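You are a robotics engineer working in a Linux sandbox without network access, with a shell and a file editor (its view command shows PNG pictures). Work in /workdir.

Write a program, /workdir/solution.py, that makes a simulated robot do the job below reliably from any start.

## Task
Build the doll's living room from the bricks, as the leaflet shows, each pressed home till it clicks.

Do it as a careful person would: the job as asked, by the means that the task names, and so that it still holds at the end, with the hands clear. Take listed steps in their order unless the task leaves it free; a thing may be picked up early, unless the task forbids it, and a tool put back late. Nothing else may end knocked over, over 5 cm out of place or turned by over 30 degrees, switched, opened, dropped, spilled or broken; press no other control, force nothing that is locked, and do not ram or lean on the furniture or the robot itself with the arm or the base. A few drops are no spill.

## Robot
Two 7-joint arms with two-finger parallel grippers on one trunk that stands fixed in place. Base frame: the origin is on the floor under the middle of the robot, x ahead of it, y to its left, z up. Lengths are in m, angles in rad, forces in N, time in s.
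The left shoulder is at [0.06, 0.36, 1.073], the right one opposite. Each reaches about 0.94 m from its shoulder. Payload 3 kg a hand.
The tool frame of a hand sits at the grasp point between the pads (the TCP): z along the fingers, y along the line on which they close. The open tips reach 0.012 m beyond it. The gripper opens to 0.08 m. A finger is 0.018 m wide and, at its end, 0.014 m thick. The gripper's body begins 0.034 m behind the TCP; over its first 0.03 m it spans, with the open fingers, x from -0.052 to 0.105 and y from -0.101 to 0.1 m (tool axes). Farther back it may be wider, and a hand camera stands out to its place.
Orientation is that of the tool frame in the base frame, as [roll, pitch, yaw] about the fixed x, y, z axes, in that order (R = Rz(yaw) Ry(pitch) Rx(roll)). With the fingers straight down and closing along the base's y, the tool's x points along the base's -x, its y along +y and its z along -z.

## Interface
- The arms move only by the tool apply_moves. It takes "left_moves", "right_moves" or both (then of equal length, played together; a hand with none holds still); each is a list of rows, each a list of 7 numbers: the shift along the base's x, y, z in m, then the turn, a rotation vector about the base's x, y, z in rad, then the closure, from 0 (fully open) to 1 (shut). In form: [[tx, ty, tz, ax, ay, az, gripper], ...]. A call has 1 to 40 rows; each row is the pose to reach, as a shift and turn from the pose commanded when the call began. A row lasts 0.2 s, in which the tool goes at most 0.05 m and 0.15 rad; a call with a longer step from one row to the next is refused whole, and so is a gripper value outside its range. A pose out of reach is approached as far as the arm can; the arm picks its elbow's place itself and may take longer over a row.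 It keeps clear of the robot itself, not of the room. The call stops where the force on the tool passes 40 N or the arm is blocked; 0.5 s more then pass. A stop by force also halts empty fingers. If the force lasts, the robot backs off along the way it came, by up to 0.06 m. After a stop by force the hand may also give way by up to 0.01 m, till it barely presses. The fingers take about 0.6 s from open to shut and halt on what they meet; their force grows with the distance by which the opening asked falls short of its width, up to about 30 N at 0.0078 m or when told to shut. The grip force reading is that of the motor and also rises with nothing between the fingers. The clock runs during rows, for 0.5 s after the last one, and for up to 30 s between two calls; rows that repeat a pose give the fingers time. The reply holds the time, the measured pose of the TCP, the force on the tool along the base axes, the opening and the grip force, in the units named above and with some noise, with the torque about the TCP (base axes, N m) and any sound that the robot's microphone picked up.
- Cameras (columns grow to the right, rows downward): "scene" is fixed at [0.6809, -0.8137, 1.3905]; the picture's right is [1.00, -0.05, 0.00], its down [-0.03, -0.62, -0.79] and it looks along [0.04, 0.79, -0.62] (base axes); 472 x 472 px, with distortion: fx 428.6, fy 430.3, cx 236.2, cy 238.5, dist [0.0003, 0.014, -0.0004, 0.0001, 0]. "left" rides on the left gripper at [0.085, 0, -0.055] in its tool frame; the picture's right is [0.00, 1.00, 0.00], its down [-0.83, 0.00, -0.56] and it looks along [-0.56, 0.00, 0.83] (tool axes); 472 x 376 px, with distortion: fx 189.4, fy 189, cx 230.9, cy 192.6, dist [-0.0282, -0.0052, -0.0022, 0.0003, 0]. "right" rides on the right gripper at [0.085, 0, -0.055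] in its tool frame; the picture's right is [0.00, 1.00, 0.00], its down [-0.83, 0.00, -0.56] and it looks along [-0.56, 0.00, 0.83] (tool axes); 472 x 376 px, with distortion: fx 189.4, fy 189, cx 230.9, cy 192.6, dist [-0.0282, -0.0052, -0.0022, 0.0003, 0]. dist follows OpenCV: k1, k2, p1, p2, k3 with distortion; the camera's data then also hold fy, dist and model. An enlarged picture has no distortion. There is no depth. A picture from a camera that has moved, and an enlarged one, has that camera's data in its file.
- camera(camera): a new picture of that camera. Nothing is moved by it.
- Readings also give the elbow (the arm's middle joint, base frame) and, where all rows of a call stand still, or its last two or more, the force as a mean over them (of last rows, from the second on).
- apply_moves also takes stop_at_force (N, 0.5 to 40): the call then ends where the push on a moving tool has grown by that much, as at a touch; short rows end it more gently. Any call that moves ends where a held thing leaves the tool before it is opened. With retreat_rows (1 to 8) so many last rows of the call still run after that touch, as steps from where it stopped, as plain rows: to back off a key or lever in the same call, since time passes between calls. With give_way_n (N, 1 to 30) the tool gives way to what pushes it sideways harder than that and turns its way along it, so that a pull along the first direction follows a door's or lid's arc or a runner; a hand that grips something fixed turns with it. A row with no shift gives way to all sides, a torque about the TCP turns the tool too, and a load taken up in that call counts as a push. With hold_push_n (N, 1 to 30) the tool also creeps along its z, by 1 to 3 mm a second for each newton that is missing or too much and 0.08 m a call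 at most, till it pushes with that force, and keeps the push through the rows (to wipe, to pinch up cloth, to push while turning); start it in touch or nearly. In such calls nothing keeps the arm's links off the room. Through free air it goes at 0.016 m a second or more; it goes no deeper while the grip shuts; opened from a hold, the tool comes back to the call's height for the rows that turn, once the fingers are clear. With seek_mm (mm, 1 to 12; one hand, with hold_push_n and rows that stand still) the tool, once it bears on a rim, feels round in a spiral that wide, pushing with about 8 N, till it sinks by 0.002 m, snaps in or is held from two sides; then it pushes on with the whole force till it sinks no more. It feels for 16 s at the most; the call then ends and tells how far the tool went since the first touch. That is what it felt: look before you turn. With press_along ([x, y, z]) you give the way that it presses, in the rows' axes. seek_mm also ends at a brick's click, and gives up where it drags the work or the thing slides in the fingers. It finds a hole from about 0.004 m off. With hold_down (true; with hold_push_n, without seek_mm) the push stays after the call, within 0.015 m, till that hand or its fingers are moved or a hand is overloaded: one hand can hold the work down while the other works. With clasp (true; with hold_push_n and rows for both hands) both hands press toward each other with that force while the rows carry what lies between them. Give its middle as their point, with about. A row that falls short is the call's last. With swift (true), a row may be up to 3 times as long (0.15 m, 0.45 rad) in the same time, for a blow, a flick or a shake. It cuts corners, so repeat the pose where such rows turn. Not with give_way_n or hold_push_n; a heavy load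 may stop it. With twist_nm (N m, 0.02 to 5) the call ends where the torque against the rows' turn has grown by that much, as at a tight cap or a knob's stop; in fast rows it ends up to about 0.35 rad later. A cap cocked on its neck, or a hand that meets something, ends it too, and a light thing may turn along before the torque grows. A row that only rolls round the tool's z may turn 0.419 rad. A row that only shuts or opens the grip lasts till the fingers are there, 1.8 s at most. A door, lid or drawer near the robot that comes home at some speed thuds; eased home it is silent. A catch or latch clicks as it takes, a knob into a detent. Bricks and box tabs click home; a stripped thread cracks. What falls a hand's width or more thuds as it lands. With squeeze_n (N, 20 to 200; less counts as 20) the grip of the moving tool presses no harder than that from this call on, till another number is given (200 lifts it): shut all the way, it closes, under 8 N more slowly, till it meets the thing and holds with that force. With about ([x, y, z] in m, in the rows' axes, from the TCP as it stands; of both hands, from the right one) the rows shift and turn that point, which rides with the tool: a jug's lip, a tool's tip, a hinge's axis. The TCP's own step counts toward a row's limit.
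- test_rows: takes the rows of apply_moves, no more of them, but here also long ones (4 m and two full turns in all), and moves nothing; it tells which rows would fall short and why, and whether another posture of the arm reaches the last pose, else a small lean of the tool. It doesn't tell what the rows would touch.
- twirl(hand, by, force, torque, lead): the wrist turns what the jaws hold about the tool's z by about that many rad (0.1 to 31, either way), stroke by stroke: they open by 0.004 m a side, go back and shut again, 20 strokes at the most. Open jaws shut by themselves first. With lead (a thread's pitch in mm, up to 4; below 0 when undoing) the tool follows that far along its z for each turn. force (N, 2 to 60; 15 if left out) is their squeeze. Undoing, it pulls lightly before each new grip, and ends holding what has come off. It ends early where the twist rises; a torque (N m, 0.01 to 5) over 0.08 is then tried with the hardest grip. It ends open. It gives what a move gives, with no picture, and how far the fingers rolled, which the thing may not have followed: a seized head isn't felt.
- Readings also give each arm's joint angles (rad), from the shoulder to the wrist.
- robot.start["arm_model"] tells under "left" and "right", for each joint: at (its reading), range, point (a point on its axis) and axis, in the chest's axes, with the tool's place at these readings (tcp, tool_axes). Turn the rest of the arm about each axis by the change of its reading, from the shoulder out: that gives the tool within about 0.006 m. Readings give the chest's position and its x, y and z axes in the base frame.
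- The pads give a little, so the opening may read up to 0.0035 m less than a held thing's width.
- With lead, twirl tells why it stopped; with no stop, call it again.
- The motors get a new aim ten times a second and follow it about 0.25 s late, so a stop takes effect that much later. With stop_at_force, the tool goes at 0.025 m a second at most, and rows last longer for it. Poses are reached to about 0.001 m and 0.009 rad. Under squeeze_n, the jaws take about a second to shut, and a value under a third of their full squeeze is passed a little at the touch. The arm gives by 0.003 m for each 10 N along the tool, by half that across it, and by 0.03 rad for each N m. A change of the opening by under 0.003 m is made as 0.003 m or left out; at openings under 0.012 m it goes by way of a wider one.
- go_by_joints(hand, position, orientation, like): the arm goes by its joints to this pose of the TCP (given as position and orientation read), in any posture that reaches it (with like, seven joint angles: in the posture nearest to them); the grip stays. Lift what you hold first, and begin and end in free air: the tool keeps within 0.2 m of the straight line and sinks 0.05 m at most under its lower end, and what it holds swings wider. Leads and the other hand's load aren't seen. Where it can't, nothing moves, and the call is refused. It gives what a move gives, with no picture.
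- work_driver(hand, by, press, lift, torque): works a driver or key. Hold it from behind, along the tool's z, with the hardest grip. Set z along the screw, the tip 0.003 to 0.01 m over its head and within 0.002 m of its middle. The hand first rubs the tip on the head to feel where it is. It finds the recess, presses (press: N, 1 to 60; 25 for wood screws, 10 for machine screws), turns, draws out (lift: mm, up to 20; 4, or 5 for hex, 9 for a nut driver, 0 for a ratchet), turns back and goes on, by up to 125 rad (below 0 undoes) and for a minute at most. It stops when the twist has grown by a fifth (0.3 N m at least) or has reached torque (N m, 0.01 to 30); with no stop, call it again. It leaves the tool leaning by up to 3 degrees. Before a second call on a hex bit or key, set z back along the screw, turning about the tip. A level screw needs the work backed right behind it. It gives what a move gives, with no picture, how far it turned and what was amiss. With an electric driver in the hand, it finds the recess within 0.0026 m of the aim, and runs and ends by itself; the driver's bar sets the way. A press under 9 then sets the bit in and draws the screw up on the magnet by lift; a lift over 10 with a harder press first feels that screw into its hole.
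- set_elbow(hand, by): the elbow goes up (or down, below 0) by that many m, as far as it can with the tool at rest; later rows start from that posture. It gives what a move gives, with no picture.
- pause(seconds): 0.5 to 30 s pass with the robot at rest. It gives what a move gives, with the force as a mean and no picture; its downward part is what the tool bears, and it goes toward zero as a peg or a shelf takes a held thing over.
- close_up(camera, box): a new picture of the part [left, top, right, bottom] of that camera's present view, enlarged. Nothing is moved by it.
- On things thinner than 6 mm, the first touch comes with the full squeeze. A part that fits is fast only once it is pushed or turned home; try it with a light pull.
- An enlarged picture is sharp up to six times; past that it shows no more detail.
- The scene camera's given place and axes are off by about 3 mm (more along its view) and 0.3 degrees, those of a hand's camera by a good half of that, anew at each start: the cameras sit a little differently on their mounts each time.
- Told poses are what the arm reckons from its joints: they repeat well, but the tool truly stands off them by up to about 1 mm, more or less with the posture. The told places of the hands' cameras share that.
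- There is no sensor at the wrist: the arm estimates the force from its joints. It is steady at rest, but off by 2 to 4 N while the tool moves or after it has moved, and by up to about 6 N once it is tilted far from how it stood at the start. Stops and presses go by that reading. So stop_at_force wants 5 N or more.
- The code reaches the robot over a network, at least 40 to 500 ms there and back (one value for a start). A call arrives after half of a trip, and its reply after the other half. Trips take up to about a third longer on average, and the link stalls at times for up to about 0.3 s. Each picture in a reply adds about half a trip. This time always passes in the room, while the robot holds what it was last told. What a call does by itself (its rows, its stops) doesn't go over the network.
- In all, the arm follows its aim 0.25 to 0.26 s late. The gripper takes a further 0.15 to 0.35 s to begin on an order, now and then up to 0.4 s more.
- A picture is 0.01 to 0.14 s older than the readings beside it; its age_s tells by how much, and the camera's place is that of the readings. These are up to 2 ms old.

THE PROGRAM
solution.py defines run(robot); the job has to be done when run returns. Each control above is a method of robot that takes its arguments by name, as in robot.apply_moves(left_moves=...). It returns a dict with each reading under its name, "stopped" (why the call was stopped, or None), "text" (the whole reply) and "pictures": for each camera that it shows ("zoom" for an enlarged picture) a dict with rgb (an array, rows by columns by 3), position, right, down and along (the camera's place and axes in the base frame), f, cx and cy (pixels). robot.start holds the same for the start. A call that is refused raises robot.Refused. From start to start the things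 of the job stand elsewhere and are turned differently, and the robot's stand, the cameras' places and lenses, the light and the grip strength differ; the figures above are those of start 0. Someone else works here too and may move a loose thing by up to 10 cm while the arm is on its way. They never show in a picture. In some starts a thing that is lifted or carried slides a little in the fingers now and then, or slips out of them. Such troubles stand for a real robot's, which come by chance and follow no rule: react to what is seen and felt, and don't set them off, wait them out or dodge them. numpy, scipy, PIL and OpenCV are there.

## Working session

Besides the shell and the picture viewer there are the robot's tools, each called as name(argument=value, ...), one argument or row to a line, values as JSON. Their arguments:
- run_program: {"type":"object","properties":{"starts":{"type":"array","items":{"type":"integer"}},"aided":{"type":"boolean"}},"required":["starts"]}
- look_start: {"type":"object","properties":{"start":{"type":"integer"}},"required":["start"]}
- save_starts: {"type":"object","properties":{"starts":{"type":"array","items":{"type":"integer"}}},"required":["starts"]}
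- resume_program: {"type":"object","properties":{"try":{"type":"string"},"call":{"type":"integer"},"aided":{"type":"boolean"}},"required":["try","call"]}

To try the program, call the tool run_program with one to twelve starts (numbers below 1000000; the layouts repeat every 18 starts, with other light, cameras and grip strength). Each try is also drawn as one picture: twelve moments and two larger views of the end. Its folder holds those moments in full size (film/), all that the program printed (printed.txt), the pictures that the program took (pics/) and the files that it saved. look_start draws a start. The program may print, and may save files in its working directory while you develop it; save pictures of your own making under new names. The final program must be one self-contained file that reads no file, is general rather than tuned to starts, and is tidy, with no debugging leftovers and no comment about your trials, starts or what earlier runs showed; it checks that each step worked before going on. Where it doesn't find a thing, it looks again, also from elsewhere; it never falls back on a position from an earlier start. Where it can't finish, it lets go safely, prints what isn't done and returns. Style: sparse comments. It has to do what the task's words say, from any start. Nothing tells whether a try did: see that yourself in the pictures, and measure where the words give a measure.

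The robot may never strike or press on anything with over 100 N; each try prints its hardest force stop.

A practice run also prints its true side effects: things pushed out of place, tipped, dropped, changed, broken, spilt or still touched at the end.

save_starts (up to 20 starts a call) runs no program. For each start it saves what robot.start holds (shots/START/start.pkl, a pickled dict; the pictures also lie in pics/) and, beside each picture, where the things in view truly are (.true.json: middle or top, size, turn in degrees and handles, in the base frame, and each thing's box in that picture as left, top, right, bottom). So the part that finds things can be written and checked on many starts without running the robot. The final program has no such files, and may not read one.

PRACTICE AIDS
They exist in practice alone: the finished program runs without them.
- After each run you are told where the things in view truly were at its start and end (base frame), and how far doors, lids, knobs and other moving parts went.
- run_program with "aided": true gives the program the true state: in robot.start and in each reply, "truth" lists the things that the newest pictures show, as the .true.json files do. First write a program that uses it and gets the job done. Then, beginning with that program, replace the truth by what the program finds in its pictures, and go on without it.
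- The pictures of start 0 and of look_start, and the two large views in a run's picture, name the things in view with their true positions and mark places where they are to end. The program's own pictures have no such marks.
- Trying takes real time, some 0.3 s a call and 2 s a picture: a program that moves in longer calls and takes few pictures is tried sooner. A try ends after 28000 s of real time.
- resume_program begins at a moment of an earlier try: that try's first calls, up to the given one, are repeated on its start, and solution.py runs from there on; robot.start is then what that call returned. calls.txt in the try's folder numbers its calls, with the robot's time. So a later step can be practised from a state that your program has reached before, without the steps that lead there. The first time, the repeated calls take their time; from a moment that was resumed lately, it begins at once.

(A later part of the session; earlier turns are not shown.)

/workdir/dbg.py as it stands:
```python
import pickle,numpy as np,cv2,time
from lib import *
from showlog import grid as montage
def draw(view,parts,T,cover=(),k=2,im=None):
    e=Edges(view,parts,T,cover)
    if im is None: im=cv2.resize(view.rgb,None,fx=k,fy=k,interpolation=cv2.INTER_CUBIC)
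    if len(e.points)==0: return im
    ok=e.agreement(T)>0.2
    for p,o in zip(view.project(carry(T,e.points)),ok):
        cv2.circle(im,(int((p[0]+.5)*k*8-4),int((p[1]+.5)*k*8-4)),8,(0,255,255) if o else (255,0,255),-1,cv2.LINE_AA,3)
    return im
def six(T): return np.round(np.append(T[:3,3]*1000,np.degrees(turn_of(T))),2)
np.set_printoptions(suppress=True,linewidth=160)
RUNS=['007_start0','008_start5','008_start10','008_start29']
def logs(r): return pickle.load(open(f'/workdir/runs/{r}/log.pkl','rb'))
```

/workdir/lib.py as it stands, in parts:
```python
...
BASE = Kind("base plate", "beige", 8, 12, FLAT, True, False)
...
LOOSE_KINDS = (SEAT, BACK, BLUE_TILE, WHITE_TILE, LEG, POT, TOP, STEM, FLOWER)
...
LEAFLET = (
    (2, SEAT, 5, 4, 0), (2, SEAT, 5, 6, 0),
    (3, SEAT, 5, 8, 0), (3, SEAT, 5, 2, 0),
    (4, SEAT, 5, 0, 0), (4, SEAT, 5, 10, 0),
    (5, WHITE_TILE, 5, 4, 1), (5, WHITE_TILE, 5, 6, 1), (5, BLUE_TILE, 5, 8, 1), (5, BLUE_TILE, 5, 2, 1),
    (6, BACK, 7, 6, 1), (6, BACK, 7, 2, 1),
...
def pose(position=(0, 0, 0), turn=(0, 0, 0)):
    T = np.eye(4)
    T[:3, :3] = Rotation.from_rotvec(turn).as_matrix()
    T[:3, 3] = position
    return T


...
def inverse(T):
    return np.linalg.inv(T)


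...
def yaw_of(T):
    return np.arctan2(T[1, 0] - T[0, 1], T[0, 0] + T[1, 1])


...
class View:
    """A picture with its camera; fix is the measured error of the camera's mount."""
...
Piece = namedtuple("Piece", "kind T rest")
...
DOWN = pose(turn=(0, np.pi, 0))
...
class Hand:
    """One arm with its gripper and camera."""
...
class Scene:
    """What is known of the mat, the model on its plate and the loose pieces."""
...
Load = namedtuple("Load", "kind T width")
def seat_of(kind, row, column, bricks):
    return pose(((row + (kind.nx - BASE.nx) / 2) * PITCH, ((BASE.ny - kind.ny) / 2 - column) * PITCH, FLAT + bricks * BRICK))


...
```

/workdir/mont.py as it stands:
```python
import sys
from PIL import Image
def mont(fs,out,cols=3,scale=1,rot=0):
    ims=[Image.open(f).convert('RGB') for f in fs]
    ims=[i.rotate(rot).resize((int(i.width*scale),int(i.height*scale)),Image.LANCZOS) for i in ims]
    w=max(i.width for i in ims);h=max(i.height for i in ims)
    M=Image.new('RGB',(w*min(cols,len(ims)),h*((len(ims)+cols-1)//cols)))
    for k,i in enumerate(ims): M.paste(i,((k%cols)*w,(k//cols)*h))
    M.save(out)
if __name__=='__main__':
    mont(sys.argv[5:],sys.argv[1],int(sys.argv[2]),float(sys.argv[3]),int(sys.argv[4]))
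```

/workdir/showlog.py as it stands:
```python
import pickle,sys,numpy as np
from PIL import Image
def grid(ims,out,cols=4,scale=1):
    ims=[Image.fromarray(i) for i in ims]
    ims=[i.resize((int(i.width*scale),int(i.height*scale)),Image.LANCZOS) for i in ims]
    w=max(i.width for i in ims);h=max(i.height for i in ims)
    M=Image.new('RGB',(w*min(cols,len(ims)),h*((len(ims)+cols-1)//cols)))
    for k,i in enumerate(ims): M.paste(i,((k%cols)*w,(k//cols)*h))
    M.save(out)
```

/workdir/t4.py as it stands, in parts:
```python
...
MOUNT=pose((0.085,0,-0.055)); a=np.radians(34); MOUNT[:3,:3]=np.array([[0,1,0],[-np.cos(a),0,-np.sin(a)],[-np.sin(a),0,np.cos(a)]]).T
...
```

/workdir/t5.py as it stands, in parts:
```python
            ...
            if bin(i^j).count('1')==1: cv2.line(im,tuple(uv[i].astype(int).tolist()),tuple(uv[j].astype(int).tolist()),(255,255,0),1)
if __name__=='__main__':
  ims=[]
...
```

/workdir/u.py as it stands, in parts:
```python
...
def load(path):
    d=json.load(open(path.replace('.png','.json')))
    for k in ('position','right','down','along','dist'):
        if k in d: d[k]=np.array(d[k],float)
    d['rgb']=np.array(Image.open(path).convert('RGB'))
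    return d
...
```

```bash
cd /workdir && cut -c1-230 runs/009_start11/log.txt | head -230
```

```text
   2.2 #1   mv l 7 [-17.6 181.8 -23.1] [-0. -0. -0.] -> [0.6001, 0.4203, 0.9905] F [-0.3, 2.0, -0.6] o 0.08 0.0  
   4.4 #2   mv r 7 [   1.  -153.2  -73.4] [ 0.2 -0.  -0. ] -> [0.5998, -0.4198, 0.9905] F [-3.0, 2.1, 2.5] o 0.08 0.1  
   4.4 #2 calibrate 
   4.4 #2 search_plate 
   6.8 #3   mv r 8 [120.2 159.8 -10.5] [ 0.1 -0.1  0.1] -> [0.7203, -0.2597, 0.9796] F [-0.7, 0.5, -0.2] o 0.08 0.0  
   6.8 #4   camera {'camera': 'right'} 
   9.5 #5   mv r 7 [-20.4 180.1   0.4] [-0.2  0.   0.1] -> [0.7, -0.0802, 0.9802] F [-1.6, -0.9, -0.4] o 0.08 0.0  
   9.5 #6   camera {'camera': 'right'} 
   9.5 #6     fit track_plate base plate [-0.21 -0.39 1.53 | 0.58 -0.56 0.10] 0.80
   9.5 #6     misfit 0.0000
  15.1 #7   mv r 20 [ 20.1  91.6 -95.4] [ -0.1  -0.2 147.8] -> [0.7199, 0.0119, 0.884] F [-1.1, -0.4, 0.4] o 0.08 0.1  
  16.9 #8   mv r 5 [  4.4  20.  -20.9] [ 0.  -0.  32.3] -> [0.7241, 0.0315, 0.8638] F [-2.9, -1.1, 1.3] o 0.08 0.0  
  16.9 #9   close_up {'camera': 'right', 'box': [68, 23, 349, 247]} 
  16.9 #9     fit track_plate base plate [-0.24 1.46 1.41 | -0.06 -0.29 -0.11] 0.98
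  16.9 #9     misfit 0.0000
  21.9 #10   mv r 14 [0.1 0.3 0.4] [ -0.2   0.5 -90.4] -> [0.7246, 0.0316, 0.8641] F [-1.4, -0.4, 2.1] o 0.08 0.0  
  21.9 #11   close_up {'camera': 'right', 'box': [81, 86, 322, 278]} 
  21.9 #11     fit track_plate base plate [0.30 0.05 2.03 | -0.15 -0.30 -0.01] 0.97
  21.9 #11     misfit 0.0000
  27.0 #12   mv r 14 [-0.5  0.6  0.2] [ -0.2   0.4 -89.8] -> [0.7236, 0.0323, 0.8644] F [-3.5, -1.1, -1.2] o 0.08 0.0  
  27.0 #13   close_up {'camera': 'right', 'box': [130, 97, 365, 284]} 
  27.0 #13     fit track_plate base plate [0.25 -0.49 2.12 | -0.09 -0.14 0.04] 0.98
  27.0 #13     misfit 0.0000
  30.0 #14   mv r 4 [ -4.2 -25.3 -74.8] [-0.4 -0.   0.2] -> [0.7199, 0.0075, 0.7884] F [-1.8, 1.4, 2.4] o 0.0 29.6  
  32.2 #15   mv r 8 [ -0.3  -0.8 -29.1] [ 0.  -0.3 -0.2] -> [0.7197, 0.0064, 0.7691] F [-1.9, -0.3, 2.6] o 0.0 29.9 {'stop_at_force': 7} ["stopped in row 8 (right hand): the force on the tool changed by as much as was asked; the c
  33.8 #16   mv r 4 [ 0.   0.  20.8] [ 0. -0.  0.] -> [0.7193, 0.0066, 0.7897] F [-2.2, -1.5, -0.7] o 0.0 29.0  
  33.8 #16     mount [0.11 0.59 -1.67 | -0.06 0.02 0.02] 2.46 floor 0.7462
  34.7 #17   mv r 1 [0.  0.  3.9] [ 0. -0. -0.] -> [0.719, 0.0065, 0.7938] F [-2.3, -1.6, -0.3] o 0.0 29.3  
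  37.7 #18   mv r 11 [   1.  -266.5  182.4] [ 0.1  0.2 -0.2] -> [0.7203, -0.2604, 0.9756] F [-3.0, 0.2, 0.8] o 0.0 29.4  
  37.7 #19   camera {'camera': 'right'} 
  37.7 #19     identify => red 2x3 brick 674 -304 85 z -0.0 d 1.3 0.87
  37.7 #19     identify => red 2x3 brick 745 -118 84 z -0.1 d 3.6 0.85
  37.7 #19     identify => red 2x3 brick 801 -198 90 z 0.0 d 0.9 0.76
  37.7 #19     identify => red 2x3 brick 810 -123 85 z -0.0 d 0.6 0.75
  37.7 #19     identify => white tile 618 -59 -5 z 0.0 d 3.9 0.47
  37.7 #19     identify => white tile 618 -101 -1 z 0.0 d 1.9 0.50
  37.7 #19     identify => white tile 619 -148 83 z -0.0 d 8.9 0.42
  37.7 #19     identify => white tile 679 -231 2 z 0.0 d 0.9 0.80
  37.7 #19     identify => white tile 739 -188 1 z -0.0 d 0.8 0.92
  37.7 #19     identify => white 2x2 brick 796 -266 85 z -0.0 d 7.0 0.30
  37.7 #19     identify => brown 2x2 brick 740 -249 -3 z -0.0 d 2.3 0.77
  37.7 #19     identify => orange 2x6 plate 684 -138 177 z -0.0 d 0.4 0.85
  37.7 #19 calibrate 
  41.7 #20   mv r 7 [-120.1 -159.5   10.4] [-0.1 -0.1 -0. ] -> [0.6001, -0.42, 0.9864] F [-0.5, 0.5, 1.0] o 0.0796 0.1  
  46.5 #21   mv l 20 [ 102.3 -285.5 -103.3] [   0.    -0.1 -147.7] -> [0.7021, 0.1343, 0.8874] F [-1.3, 2.5, 0.2] o 0.08 0.1  
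  48.2 #22   mv l 5 [ 22.4 -62.5 -22.6] [ -0.   -0.  -32.3] -> [0.7248, 0.0724, 0.8647] F [-0.5, 3.1, -0.5] o 0.08 0.0  
  48.2 #23   close_up {'camera': 'left', 'box': [112, 22, 392, 245]} 
  48.2 #23     fit track_plate base plate [-0.15 2.53 -1.22 | 0.16 -0.08 -0.04] 0.97
  48.2 #23     misfit 0.0000
  53.2 #24   mv l 14 [-2.5  2.8  0.9] [-0.3  0.2 89.9] -> [0.7223, 0.0752, 0.8656] F [-1.1, 1.7, 0.3] o 0.08 0.0  
  53.2 #25   close_up {'camera': 'left', 'box': [140, 83, 381, 275]} 
  53.2 #25     fit track_plate base plate [-1.89 -1.51 -0.70 | -0.11 -0.01 -0.04] 0.94
  53.2 #25     misfit 0.0000
  58.2 #26   mv l 14 [-0.5 -2.8  0.3] [-0.   0.4 90. ] -> [0.7221, 0.072, 0.866] F [-1.6, 2.2, -1.1] o 0.08 0.0  
  58.2 #27   close_up {'camera': 'left', 'box': [97, 94, 331, 281]} 
  58.2 #27     fit track_plate base plate [1.61 -1.65 -0.84 | 0.02 -0.29 -0.00] 0.97
  58.2 #27     misfit 0.0000
  61.3 #28   mv l 4 [  4.2  29.8 -71.8] [0.1 0.3 0.2] -> [0.7261, 0.102, 0.7937] F [-1.3, 1.9, 0.9] o 0.0 27.3  
  63.8 #29   mv l 9 [ -0.3  -0.1 -33.9] [-0.  -0.4 -0.3] -> [0.7262, 0.102, 0.7686] F [-1.3, 2.6, 0.6] o 0.0 27.3 {'stop_at_force': 7} ["stopped in row 9 (left hand): the force on the tool changed by as much as was asked; the comm
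  65.4 #30   mv l 4 [ 0.  0. 25.] [-0. -0.  0.] -> [0.7256, 0.1019, 0.7932] F [-2.8, 0.2, -0.2] o 0.0 27.4  
  65.4 #30     mount [1.29 0.84 -0.15 | 0.12 0.09 0.05] 1.15 floor 0.7457
  67.9 #31   mv l 9 [ -5.6 158.1 182.5] [ 0.1 -0.   0. ] -> [0.7206, 0.2599, 0.9759] F [-1.3, 2.0, 0.3] o 0.0 27.4  
  67.9 #32   camera {'camera': 'left'} 
  67.9 #32     identify => red 1x4 brick 697 323 177 z 0.0 d 0.4 0.66
  67.9 #32     identify => red 1x4 brick 702 416 -4 z -0.0 d 1.4 0.75
  67.9 #32     identify => red 2x3 brick 770 340 88 z 0.0 d 2.7 0.57
  67.9 #32     identify => red 2x3 brick 778 414 88 z -0.0 d 0.2 0.63
  67.9 #32     identify => red 2x3 brick 835 414 92 z -0.1 d 1.0 0.61
  67.9 #32     identify => red 2x3 brick 899 410 83 z -0.0 d 1.2 0.50
  67.9 #32     identify => blue tile 701 243 -4 z 0.0 d 0.9 0.91
  67.9 #32     identify => blue tile 835 345 86 z -0.0 d 1.9 1.00
  67.9 #32     identify => white tile 910 346 83 z 0.1 d 12.0 0.89
  67.9 #32     identify => green round brick 770 268 9 z -0.0 d 3.0 0.51
  67.9 #32     identify => pink round plate 833 281 2 z 0.0 d 0.3 0.46
  67.9 #32 add ======== 0 red 2x3 brick [40.00 16.00 6.40 | 0.00 0.00 0.00]
  67.9 #32 slide_plate [-0.05 -0.01  0.  ] from [754.33 51.75 745.36 | 0.01 -0.29 -4.05]
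  72.5 #33   mv l 9 [  34.  -208.2 -152.5] [ 0.   0.1 -4. ] -> [0.7543, 0.052, 0.8234] F [-0.9, 1.8, 0.1] o 0.0 26.7  
  72.5 #34   camera {'camera': 'left'} 
  72.5 #34     fit track_plate base plate [0.88 1.03 0.39 | 0.04 -0.07 0.07] 0.81
  72.5 #34     misfit 0.0000
  74.2 #35   mv l 1 [  1.6   0.9 -30.2] [-0.2  0.4 -0. ] -> [0.7555, 0.0527, 0.7934] F [-0.5, 2.3, 1.5] o 0.0 26.9  
  76.8 #36   mv l 9 [ -0.2   0.  -33.1] [ 0.3 -0.2  0. ] -> [0.7564, 0.0525, 0.7688] F [-0.6, 2.4, -0.1] o 0.0 27.1 {'stop_at_force': 7} ["stopped in row 9 (left hand): the force on the tool changed by as much as was asked; the co
  79.3 #37   mv l 9 [-51. -11.   0.] [-0. -0.  0.] -> [0.7064, 0.0411, 0.7688] F [2.0, 1.7, 6.0] o 0.0 27.7 {'hold_push_n': 6} 
  80.8 #38   mv l 4 [ 0.   0.  24.3] [-0. -0. -0.] -> [0.7042, 0.0417, 0.7887] F [-1.1, 1.1, -3.0] o 0.0 26.8  
  81.8 #39   mv l 1 [0.  0.  4.4] [-0. -0. -0.] -> [0.7043, 0.0419, 0.7928] F [-1.3, 1.1, -2.0] o 0.0 27.4  
  82.7 #40   mv l 1 [ 0.  -0.2 30.3] [ 0.  -0.  -0.2] -> [0.7043, 0.0421, 0.8229] F [-0.7, 2.0, -0.8] o 0.0 27.1  
  82.7 #41   camera {'camera': 'left'} 
  82.7 #41     fit track_plate base plate [5.63 5.24 0.43 | 0.00 0.02 -2.82] 0.32
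  82.7 #41     fit track_plate base plate [0.72 1.32 0.51 | 0.15 -0.13 -0.41] 0.79
  82.7 #41     misfit 0.0000
  82.7 #41     slide_plate => [701.28 40.40 746.21 | 0.14 -0.15 -15.41]
  82.7 #41 pick left [834.87 414.50 745.64 | 0.00 0.00 91.60] cost 0.16 final True gap 0.064 heading 2 tilt 0
  87.2 #42   mv l 12 [130.5 372.4  -2.7] [-0.1  0.1  6.1] -> [0.8351, 0.4141, 0.8209] F [-0.1, 1.4, 1.3] o 0.064 0.1  
  87.2 #43   camera {'camera': 'left'} 
  87.2 #43     identify => red 2x3 brick 770 339 88 z -0.8 d 0.7 0.85
  87.2 #43     identify => red 2x3 brick 777 415 88 z -0.1 d 0.3 0.97
  87.2 #43     identify => red 2x3 brick 835 414 90 z -0.5 d 0.9 0.91
  87.2 #43     identify => red 2x3 brick 900 410 85 z -0.6 d 1.0 0.77
  87.2 #43     identify => blue tile 835 345 84 z -0.4 d 1.0 0.96
  87.2 #43     identify => pink round plate 832 281 5 z 0.0 d 0.7 0.77
  89.9 #44   mv l 4 [  0.5  -0.7 -31.7] [ 0.1 -0.4 -1.4] -> [0.8359, 0.4127, 0.7892] F [1.0, 1.6, 0.6] o 0.064 0.0  
  92.0 #45   mv l 7 [ -0.5   0.8 -24. ] [ 0.2  0.3 -0.1] -> [0.8351, 0.4136, 0.7642] F [-1.0, 0.6, 1.4] o 0.064 0.0 {'stop_at_force': 7} 
  94.2 #46   mv l 3 [0. 0. 0.] [ 0.  0. -0.] -> [0.8351, 0.4135, 0.7644] F [-0.9, 0.6, 1.3] o 0.0469 38.1  
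  94.2 #46 place 
  95.7 #47   mv l 4 [ 0.   0.  36.9] [ 0. -0. -0.] -> [0.8344, 0.4138, 0.8015] F [-0.8, 1.9, -0.2] o 0.0469 37.8  
  99.6 #48   mv l 16 [ -90.4 -368.7   -0.2] [  -0.2    0.2 -105.6] -> [0.7449, 0.0449, 0.8012] F [-1.1, 0.0, 0.1] o 0.0469 37.4  
  99.6 #49   camera {'camera': 'left'} 
  99.6 #49     fit see_load red 2x3 brick [-0.32 -0.97 1.27 | -0.54 0.05 0.39] 0.79
  99.6 #49     fit see_load red 2x3 brick [0.02 0.12 -0.04 | -0.03 0.01 0.45] 0.79
  99.6 #49     see_load => True [-0.30 -0.84 1.23 | -0.03 0.01 0.45]
  99.6 #49     fit track_plate base plate [-0.42 -0.41 0.04 | -0.08 -0.02 -0.03] 0.83
  99.6 #49     misfit 0.0000
 101.3 #50   mv l 1 [-2.2 -0.3 -0.7] [-0.3  0.1 -0.7] -> [0.742, 0.0449, 0.8007] F [-1.2, -0.2, -1.0] o 0.0469 38.0  
 103.4 #51   mv l 7 [  2.1   0.8 -23.1] [ 0.5 -0.1  0.1] -> [0.7444, 0.0452, 0.7774] F [-1.8, 1.5, 1.2] o 0.0469 38.4 {'stop_at_force': 7} 
 103.4 #52   close_up {'camera': 'left', 'box': [99, 150, 361, 358]} 
 103.4 #52     fit see_load red 2x3 brick [0.02 0.02 -0.22 | 0.59 0.16 -0.44] 0.87
 103.4 #52     fit see_load red 2x3 brick [0.03 -0.10 0.06 | 0.07 0.03 -0.41] 0.87
 103.4 #52     see_load => True [-0.25 -0.92 1.07 | 0.05 0.04 0.05]
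 103.4 #52     fit track_plate base plate [0.13 0.08 -0.24 | 0.12 -0.07 -0.01] 0.89
 103.4 #52     misfit 0.0000
 105.5 #53   mv l 4 [-1.8 -0.9 -0.5] [-0.2 -0.   0.5] -> [0.7427, 0.0447, 0.7774] F [-1.7, 2.4, 0.9] o 0.0469 38.0  
 106.5 #54   mv l 1 [ 1.5  1.  -0.8] [-0.1 -0.1  0. ] -> [0.7441, 0.0457, 0.7766] F [-2.9, 2.6, -0.3] o 0.0469 37.8  
 106.5 #55   close_up {'camera': 'left', 'box': [100, 150, 361, 358]} 
 106.5 #55     fit see_load red 2x3 brick [-0.03 0.09 0.01 | 0.49 0.16 0.15] 0.87
 106.5 #55     fit see_load red 2x3 brick [0.03 -0.08 0.07 | 0.06 0.02 0.22] 0.87
 106.5 #55     see_load => True [-0.25 -0.91 1.16 | 0.10 0.06 0.27]
 106.5 #55     fit track_plate base plate [0.10 -0.12 -0.39 | 0.13 -0.09 0.01] 0.89
 106.5 #55     misfit 0.0000
 108.0 #56   mv l 1 [-1.4 -1.1  0.5] [-0.2 -0.  -0.2] -> [0.7427, 0.0452, 0.7773] F [-1.4, 3.3, -0.2] o 0.0469 37.9  
 109.0 #57   mv l 1 [ 1.5  0.4 -0.9] [ 0.4 -0.2 -0.3] -> [0.7444, 0.0448, 0.7765] F [-2.6, 2.5, -1.1] o 0.0469 37.7  
 109.9 #58   mv l 1 [-0.2  0.8 -0.1] [-0.1 -0.1  0.3] -> [0.7442, 0.0463, 0.7764] F [-2.2, 1.3, -1.4] o 0.0469 38.2  
 109.9 #59   close_up {'camera': 'left', 'box': [100, 150, 361, 358]} 
 109.9 #59     fit see_load red 2x3 brick [-0.06 0.04 -0.09 | 0.39 0.17 -0.16] 0.87
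 109.9 #59     fit see_load red 2x3 brick [0.03 -0.12 0.00 | 0.07 0.03 -0.10] 0.86
 109.9 #59     see_load => True [-0.28 -0.99 1.07 | 0.18 0.09 0.17]
 109.9 #59     fit track_plate base plate [-0.12 -0.04 -0.29 | 0.12 -0.07 0.03] 0.91
 109.9 #59     misfit 0.0000
 112.1 #60   mv l 4 [-1.6 -1.6  0.8] [-0.3  0.4  0.4] -> [0.743, 0.044, 0.7771] F [-2.2, 1.8, 0.4] o 0.0469 37.7  
 113.6 #61   mv l 4 [ 1.1  1.7 -0.6] [ 0.3 -0.3  0. ] -> [0.7438, 0.0457, 0.776] F [-2.6, 3.0, 0.3] o 0.0469 37.8  
 114.5 #62   mv l 1 [ 0.3 -0.   0.5] [-0.1 -0.2 -0.4] -> [0.7437, 0.046, 0.7768] F [-0.7, 1.6, 1.0] o 0.0469 37.5  
 114.5 #63   close_up {'camera': 'left', 'box': [100, 150, 361, 358]} 
 114.5 #63     fit see_load red 2x3 brick [-0.01 0.07 -0.02 | 0.28 0.16 -0.16] 0.85
 114.5 #63     fit see_load red 2x3 brick [0.02 -0.06 0.02 | 0.04 0.03 -0.08] 0.87
 114.5 #63     see_load => True [-0.26 -0.97 1.07 | 0.22 0.12 0.09]
 114.5 #63     fit track_plate base plate [0.08 -0.15 -0.38 | 0.12 -0.08 -0.02] 0.91
 114.5 #63     misfit 0.0000
 116.1 #64   mv l 1 [-1.1 -1.2  0.1] [-0.4  0.4  0.1] -> [0.7428, 0.0452, 0.7768] F [0.7, 1.8, 1.2] o 0.0469 38.0  
 117.0 #65   mv l 1 [ 1.3  0.3 -0.4] [0.4 0.2 0.2] -> [0.7443, 0.0451, 0.7762] F [-0.1, 2.1, 0.7] o 0.0469 38.1  
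 118.0 #66   mv l 1 [-0.2  0.4  0.2] [ 0.2 -0.2  0.1] -> [0.7444, 0.0448, 0.777] F [-0.8, 1.8, 0.7] o 0.0469 38.3  
 118.0 #66 press (np.float64(0.001361720142685068), 35.0)
 119.9 #67   mv l 6 [ 0.   0.  -6.4] [-0.  0.  0.] -> [0.7446, 0.0449, 0.7751] F [-0.4, 0.6, 7.0] o 0.0469 37.9  
 121.6 #68   mv l 5 [ 0.  0. -5.] [-0.  0.  0.] -> [0.7461, 0.0441, 0.7751] F [-3.0, 2.8, 16.9] o 0.0469 37.7  
 123.4 #69   mv l 5 [ 0.  0. -5.] [-0.  0.  0.] -> [0.747, 0.0436, 0.7751] F [-1.9, 1.0, 21.7] o 0.0469 38.6  
 125.1 #70   mv l 5 [ 0.  0. -5.] [-0.  0.  0.] -> [0.7473, 0.0435, 0.7748] F [-3.1, 3.2, 28.8] o 0.0469 37.6  
 126.6 #71   mv l 4 [ 0.   0.  -3.8] [-0.  0.  0.] -> [0.7474, 0.0434, 0.7746] F [-5.6, 4.3, 35.1] o 0.0469 38.0  
 128.9 #72   mv l 8 [ 3.  -1.4 22.8] [-0.4 -0.6  0.2] -> [0.7468, 0.0439, 0.7742] F [-0.9, 2.0, -0.3] o 0.0469 37.7  
 128.9 #72     press => False
 130.5 #73   mv l 3 [0. 0. 0.] [-0. -0.  0.] -> [0.7468, 0.0439, 0.7742] F [-0.9, 2.0, -0.7] o 0.0559 0.1  
 132.2 #74   mv l 5 [ 0.  0. 30.] [-0.  0.  0.] -> [0.7468, 0.0444, 0.8045] F [-0.4, 2.9, 0.4] o 0.0559 0.0  
 132.2 #75   close_up {'camera': 'left', 'box': [115, 125, 335, 300]} 
 132.2 #75     fit see_seat base plate [0.22 0.32 -0.63 | 0.15 -0.11 0.02] 0.92
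 132.2 #75     fit see_seat red 2x3 brick [0.87 0.03 2.86 | 0.26 2.03 -0.90] 0.36
 132.2 #75     see_seat => None
 135.1 #76   mv l 3 [0. 0. 0.] [-0. -0. -0.] -> [0.7468, 0.0443, 0.8043] F [-0.5, 3.0, 0.5] o 0.0 30.2  
 136.6 #77   mv l 4 [ -2.9   0.5 -10.3] [ 0.4  0.5 -0.2] -> [0.7444, 0.0444, 0.794] F [-1.5, 2.1, -0.3] o 0.0 29.7  
 136.6 #77 press (0.003,)
 138.7 #78   mv l 7 [ 0.  0. -8.] [-0.  0.  0.] -> [0.7447, 0.0445, 0.7922] F [-3.0, 3.3, 10.0] o 0.0 29.3  
 140.4 #79   mv l 5 [ 0.  0. -5.] [-0.  0. -0.] -> [0.745, 0.0443, 0.7921] F [-6.7, 5.1, 18.7] o 0.0 29.9  
 142.1 #80   mv l 5 [ 0.  0. -5.] [-0.  0. -0.] -> [0.7457, 0.0438, 0.7921] F [-8.1, 4.8, 26.2] o 0.0 29.3  
 143.9 #81   mv l 5 [ 0.   0.  -4.7] [-0.  0. -0.] -> [0.7459, 0.0438, 0.7921] F [-12.2, 7.0, 34.6] o 0.0 29.6  
 146.3 #82   mv l 8 [ 1.5 -0.6 20.8] [-0.  -0.1  0.1] -> [0.7454, 0.0438, 0.7922] F [-1.9, 2.0, 0.8] o 0.0 29.6  
 146.3 #82     press => False
 148.0 #83   mv l 5 [ 0.  0. 30.] [-0.  0.  0.] -> [0.7454, 0.0435, 0.8221] F [-0.7, 2.1, -0.2] o 0.0 28.9  
 149.8 #84   mv l 3 [0. 0. 0.] [ 0.  0. -0.] -> [0.7454, 0.0435, 0.8221] F [-0.8, 2.1, -0.2] o 0.04 0.1  
 149.8 #85   close_up {'camera': 'left', 'box': [129, 116, 327, 275]} 
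 149.8 #85     fit see_seat base plate [0.28 -0.35 -0.33 | 0.13 -0.10 -0.03] 0.94
 149.8 #85     fit see_seat red 2x3 brick [0.65 -0.12 2.76 | 0.50 0.56 -0.23] 0.27
 149.8 #85     see_seat => None
 149.8 #85 Traceback (most recent call last):
  File "solution.py", line 1367, in run
    _run(_Spy(robot))
    ~~~~^^^^^^^^^^^^^
  File "solution.py", line 1288, in run
    builder.build()
    ~~~~~~~~~~~~~^^
  File "solution.py", line 1278, in build
    self.persist(self.add, *self.todo[0])
    ~~~~~~~~~~~~^^^^^^^^^^^^^^^^^^^^^^^^^
  File "solution.py", line 1269, in persist
    return step(*arguments)
  File "solution.py", line 1336, in g
    v = f(self, *a, **k)
  File "solution.py", line 1252, in add
    return self.place(hand, seat)
           ~~~~~~~~~~^^^^^^^^^^^^
  File "solution.py", line 1336, in g
    v = f(self, *a, **k)
  File "solution.py", line 1243, in place
    raise RuntimeError("no click")
RuntimeError: no click
```

```bash
cd /workdir && cat > t8.py <<'EOF'
from dbg import *
from t4 import MOUNT
for r in RUNS[:2]:
    for l in logs(r)[::3]:
        v=View(l['pic']); T=pose(l['pos']); T[:3,:3]=l['R']
        print(l['tag'],l['hand'],round(np.degrees(yaw_of(T@DOWN))),six(inverse(T)@v.told@inverse(MOUNT)),np.round(((v.told@inverse(MOUNT))-T)[:3,3]*1000,2))
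for i in (0,5,11):
    s=pickle.load(open(f'shots/{i}/start.pkl','rb'))
    for h in ('left','right'):
        T=pose(s[h+'_position'],Rotation.from_euler('xyz',s[h+'_orientation']).as_rotvec())
        print(i,h,six(inverse(T)@View(s['pictures'][h]).told@inverse(MOUNT)))
EOF
python3 t8.py; ls runs/009_start11/pics | tail -30 | tr '\n' ' '; python3 mont.py v/a.png 3 1 0 runs/009_start11/pics/{049_left,063_zoom,075_zoom,085_zoom,032_left,019_right}.png
```

```text
survey left 0 [-0.58  1.31 -0.48 -0.06 -0.21 -0.13] [0.58 1.31 0.48]
plate left -90 [ 0.93  0.58 -0.85  0.04 -0.14 -0.16] [0.57 0.93 0.85]
pre left 2 [-0.83  1.31 -0.91 -0.22 -0.14  0.11] [0.77 1.34 0.91]
held left 2 [-0.68  0.5  -1.6   0.   -0.25 -0.05] [0.66 0.52 1.59]
pre left 2 [-0.22  0.47 -0.9  -0.   -0.18  0.19] [0.2  0.48 0.9 ]
held left 2 [-0.98  1.14 -1.26 -0.   -0.22 -0.09] [0.94 1.17 1.25]
plate right -180 [-0.92  0.07 -0.36  0.04 -0.33  0.16] [-0.92 -0.07  0.36]
held right 2 [ 0.36  0.26  0.52 -0.1  -0.07 -0.07] [-0.37  0.25 -0.52]
pre right 92 [ 0.02  0.53  0.2  -0.15 -0.33 -0.08] [-0.53 -0.04 -0.21]
held right 92 [-0.33  0.07 -0.63  0.01 -0.18 -0.01] [-0.08  0.33  0.63]
survey left 0 [-0.23  1.41 -0.91 -0.01 -0.26  0.03] [0.24 1.42 0.91]
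plate left -90 [ 0.98 -0.33 -1.28  0.01 -0.24 -0.06] [-0.32  0.98  1.29]
pre left 0 [-0.38  1.1  -1.23 -0.05 -0.14  0.07] [0.38 1.1  1.23]
held left 0 [-0.04  1.54 -1.62  0.1  -0.2  -0.03] [0.04 1.54 1.62]
pre left 0 [ 0.15  0.93 -1.09 -0.04 -0.26  0.1 ] [-0.15  0.93  1.08]
held left 0 [-0.03  1.04 -1.82 -0.01 -0.23  0.02] [0.03 1.05 1.82]
plate right -180 [-0.17  1.05 -0.21  0.01 -0.28  0.1 ] [-0.16 -1.05  0.21]
held right 0 [ 0.16 -0.29  0.18 -0.03 -0.26  0.09] [-0.16 -0.29 -0.18]
pre right 90 [ 0.47  0.45 -0.08 -0.01 -0.17  0.06] [-0.45 -0.47  0.08]
held right 90 [ 0.03 -0.14 -0.58  0.06 -0.16  0.02] [ 0.14 -0.03  0.58]
0 left [-0.59  1.02 -0.79  0.03 -0.11 -0.11]
0 right [ 0.08  0.09  0.31 -0.07 -0.13 -0.01]
5 left [-0.11  1.1  -1.33 -0.01 -0.22  0.01]
5 right [ 0.01 -0.19  0.2   0.03 -0.2   0.02]
11 left [-1.39 -0.15 -1.24 -0.03 -0.3  -0.03]
11 right [-0.07  0.69 -0.13 -0.15 -0.29 -0.05]
025_right.json 025_right.png 030_zoom.json 030_zoom.png 033_zoom.json 033_zoom.png 036_zoom.json 036_zoom.png 042_left.json 042_left.png 045_left.json 045_left.png 053_left.json 053_left.png 056_left.json 056_left.png 064_left.json 064_left.png 067_zoom.json 067_zoom.png 071_zoom.json 071_zoom.png 075_zoom.json 075_zoom.png 080_zoom.json 080_zoom.png 094_zoom.json 094_zoom.png 106_zoom.json 106_zoom.png Traceback (most recent call last):
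  File "/workdir/mont.py", line 11, in <module>
    mont(sys.argv[5:],sys.argv[1],int(sys.argv[2]),float(sys.argv[3]),int(sys.argv[4]))
    ~~~~^^^^^^^^^^^^^^^^^^^^^^^^^^^^^^^^^^^^^^^^^^^^^^^^^^^^^^^^^^^^^^^^^^^^^^^^^^^^^^^
  File "/workdir/mont.py", line 4, in mont
    ims=[Image.open(f).convert('RGB') for f in fs]
         ~~~~~~~~~~^^^
    fp = builtins.open(filename, "rb")
FileNotFoundError: [Errno 2] No such file or directory: 'runs/009_start11/pics/049_left.png'
```

View /workdir/v/a.png

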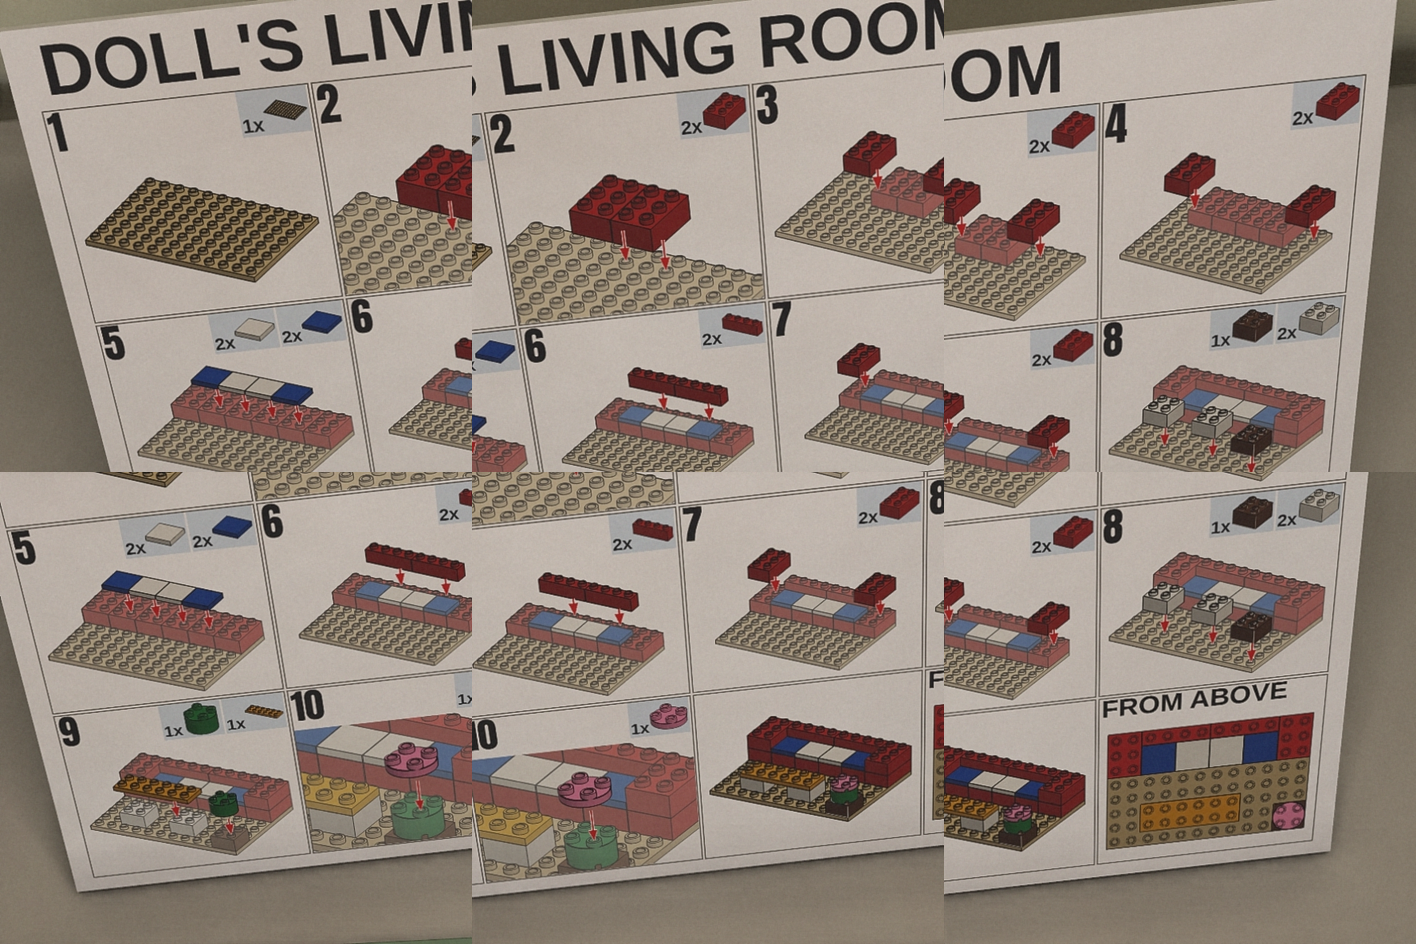

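```bash
cd /workdir && cat > rp.py <<'EOF'
from dbg import *
import glob,u,sys
KIND={k.name:k for k in LOOSE_KINDS}
SEATS=[(BASE,np.eye(4))]+[(k,seat_of(k,*p)) for _,k,*p in LEAFLET]
def files(run): return [f for f in sorted(glob.glob(f'/workdir/runs/{run}/pics/*.png'),key=lambda f:int(f.split('/')[-1].split('_')[0])) if '/000_' not in f]
def states(run): return pickle.load(open(f'/workdir/runs/{run}/state.pkl','rb'))
def at(run,call):
    S=states(run); F=files(run); F=F[len(F)-len(S):]; i=[s['call'] for s in S].index(call); s=S[i]
    h=Hand.__new__(Hand); h.name=s['hand']; h.pose=s['pose']; h.opening=s['opening']; h.balance=s['balance']; h.fix=s['fix']
    h.load=s['load'] and Load(KIND[s['load'][0]],*s['load'][1:])
    sc=Scene(); sc.floor=s['floor']; sc.plate=s['plate']; sc.mat=s['mat']; sc.parts=SEATS[:s['n']]; sc.loose=[Piece(KIND[p[0]],*p[1:]) for p in s['loose']]
    return sc,h,View(u.load(F[i]),s['fix'])
if __name__=='__main__':
    ims=[at(sys.argv[1],int(c))[2].rgb for c in sys.argv[2:]]
    montage(ims,'v/a.png',min(3,len(ims)),1 if len(ims)>2 else 1.5)
EOF
python3 rp.py 009_start11 49 63 75 85 32 19
```

```text
(no output)
```

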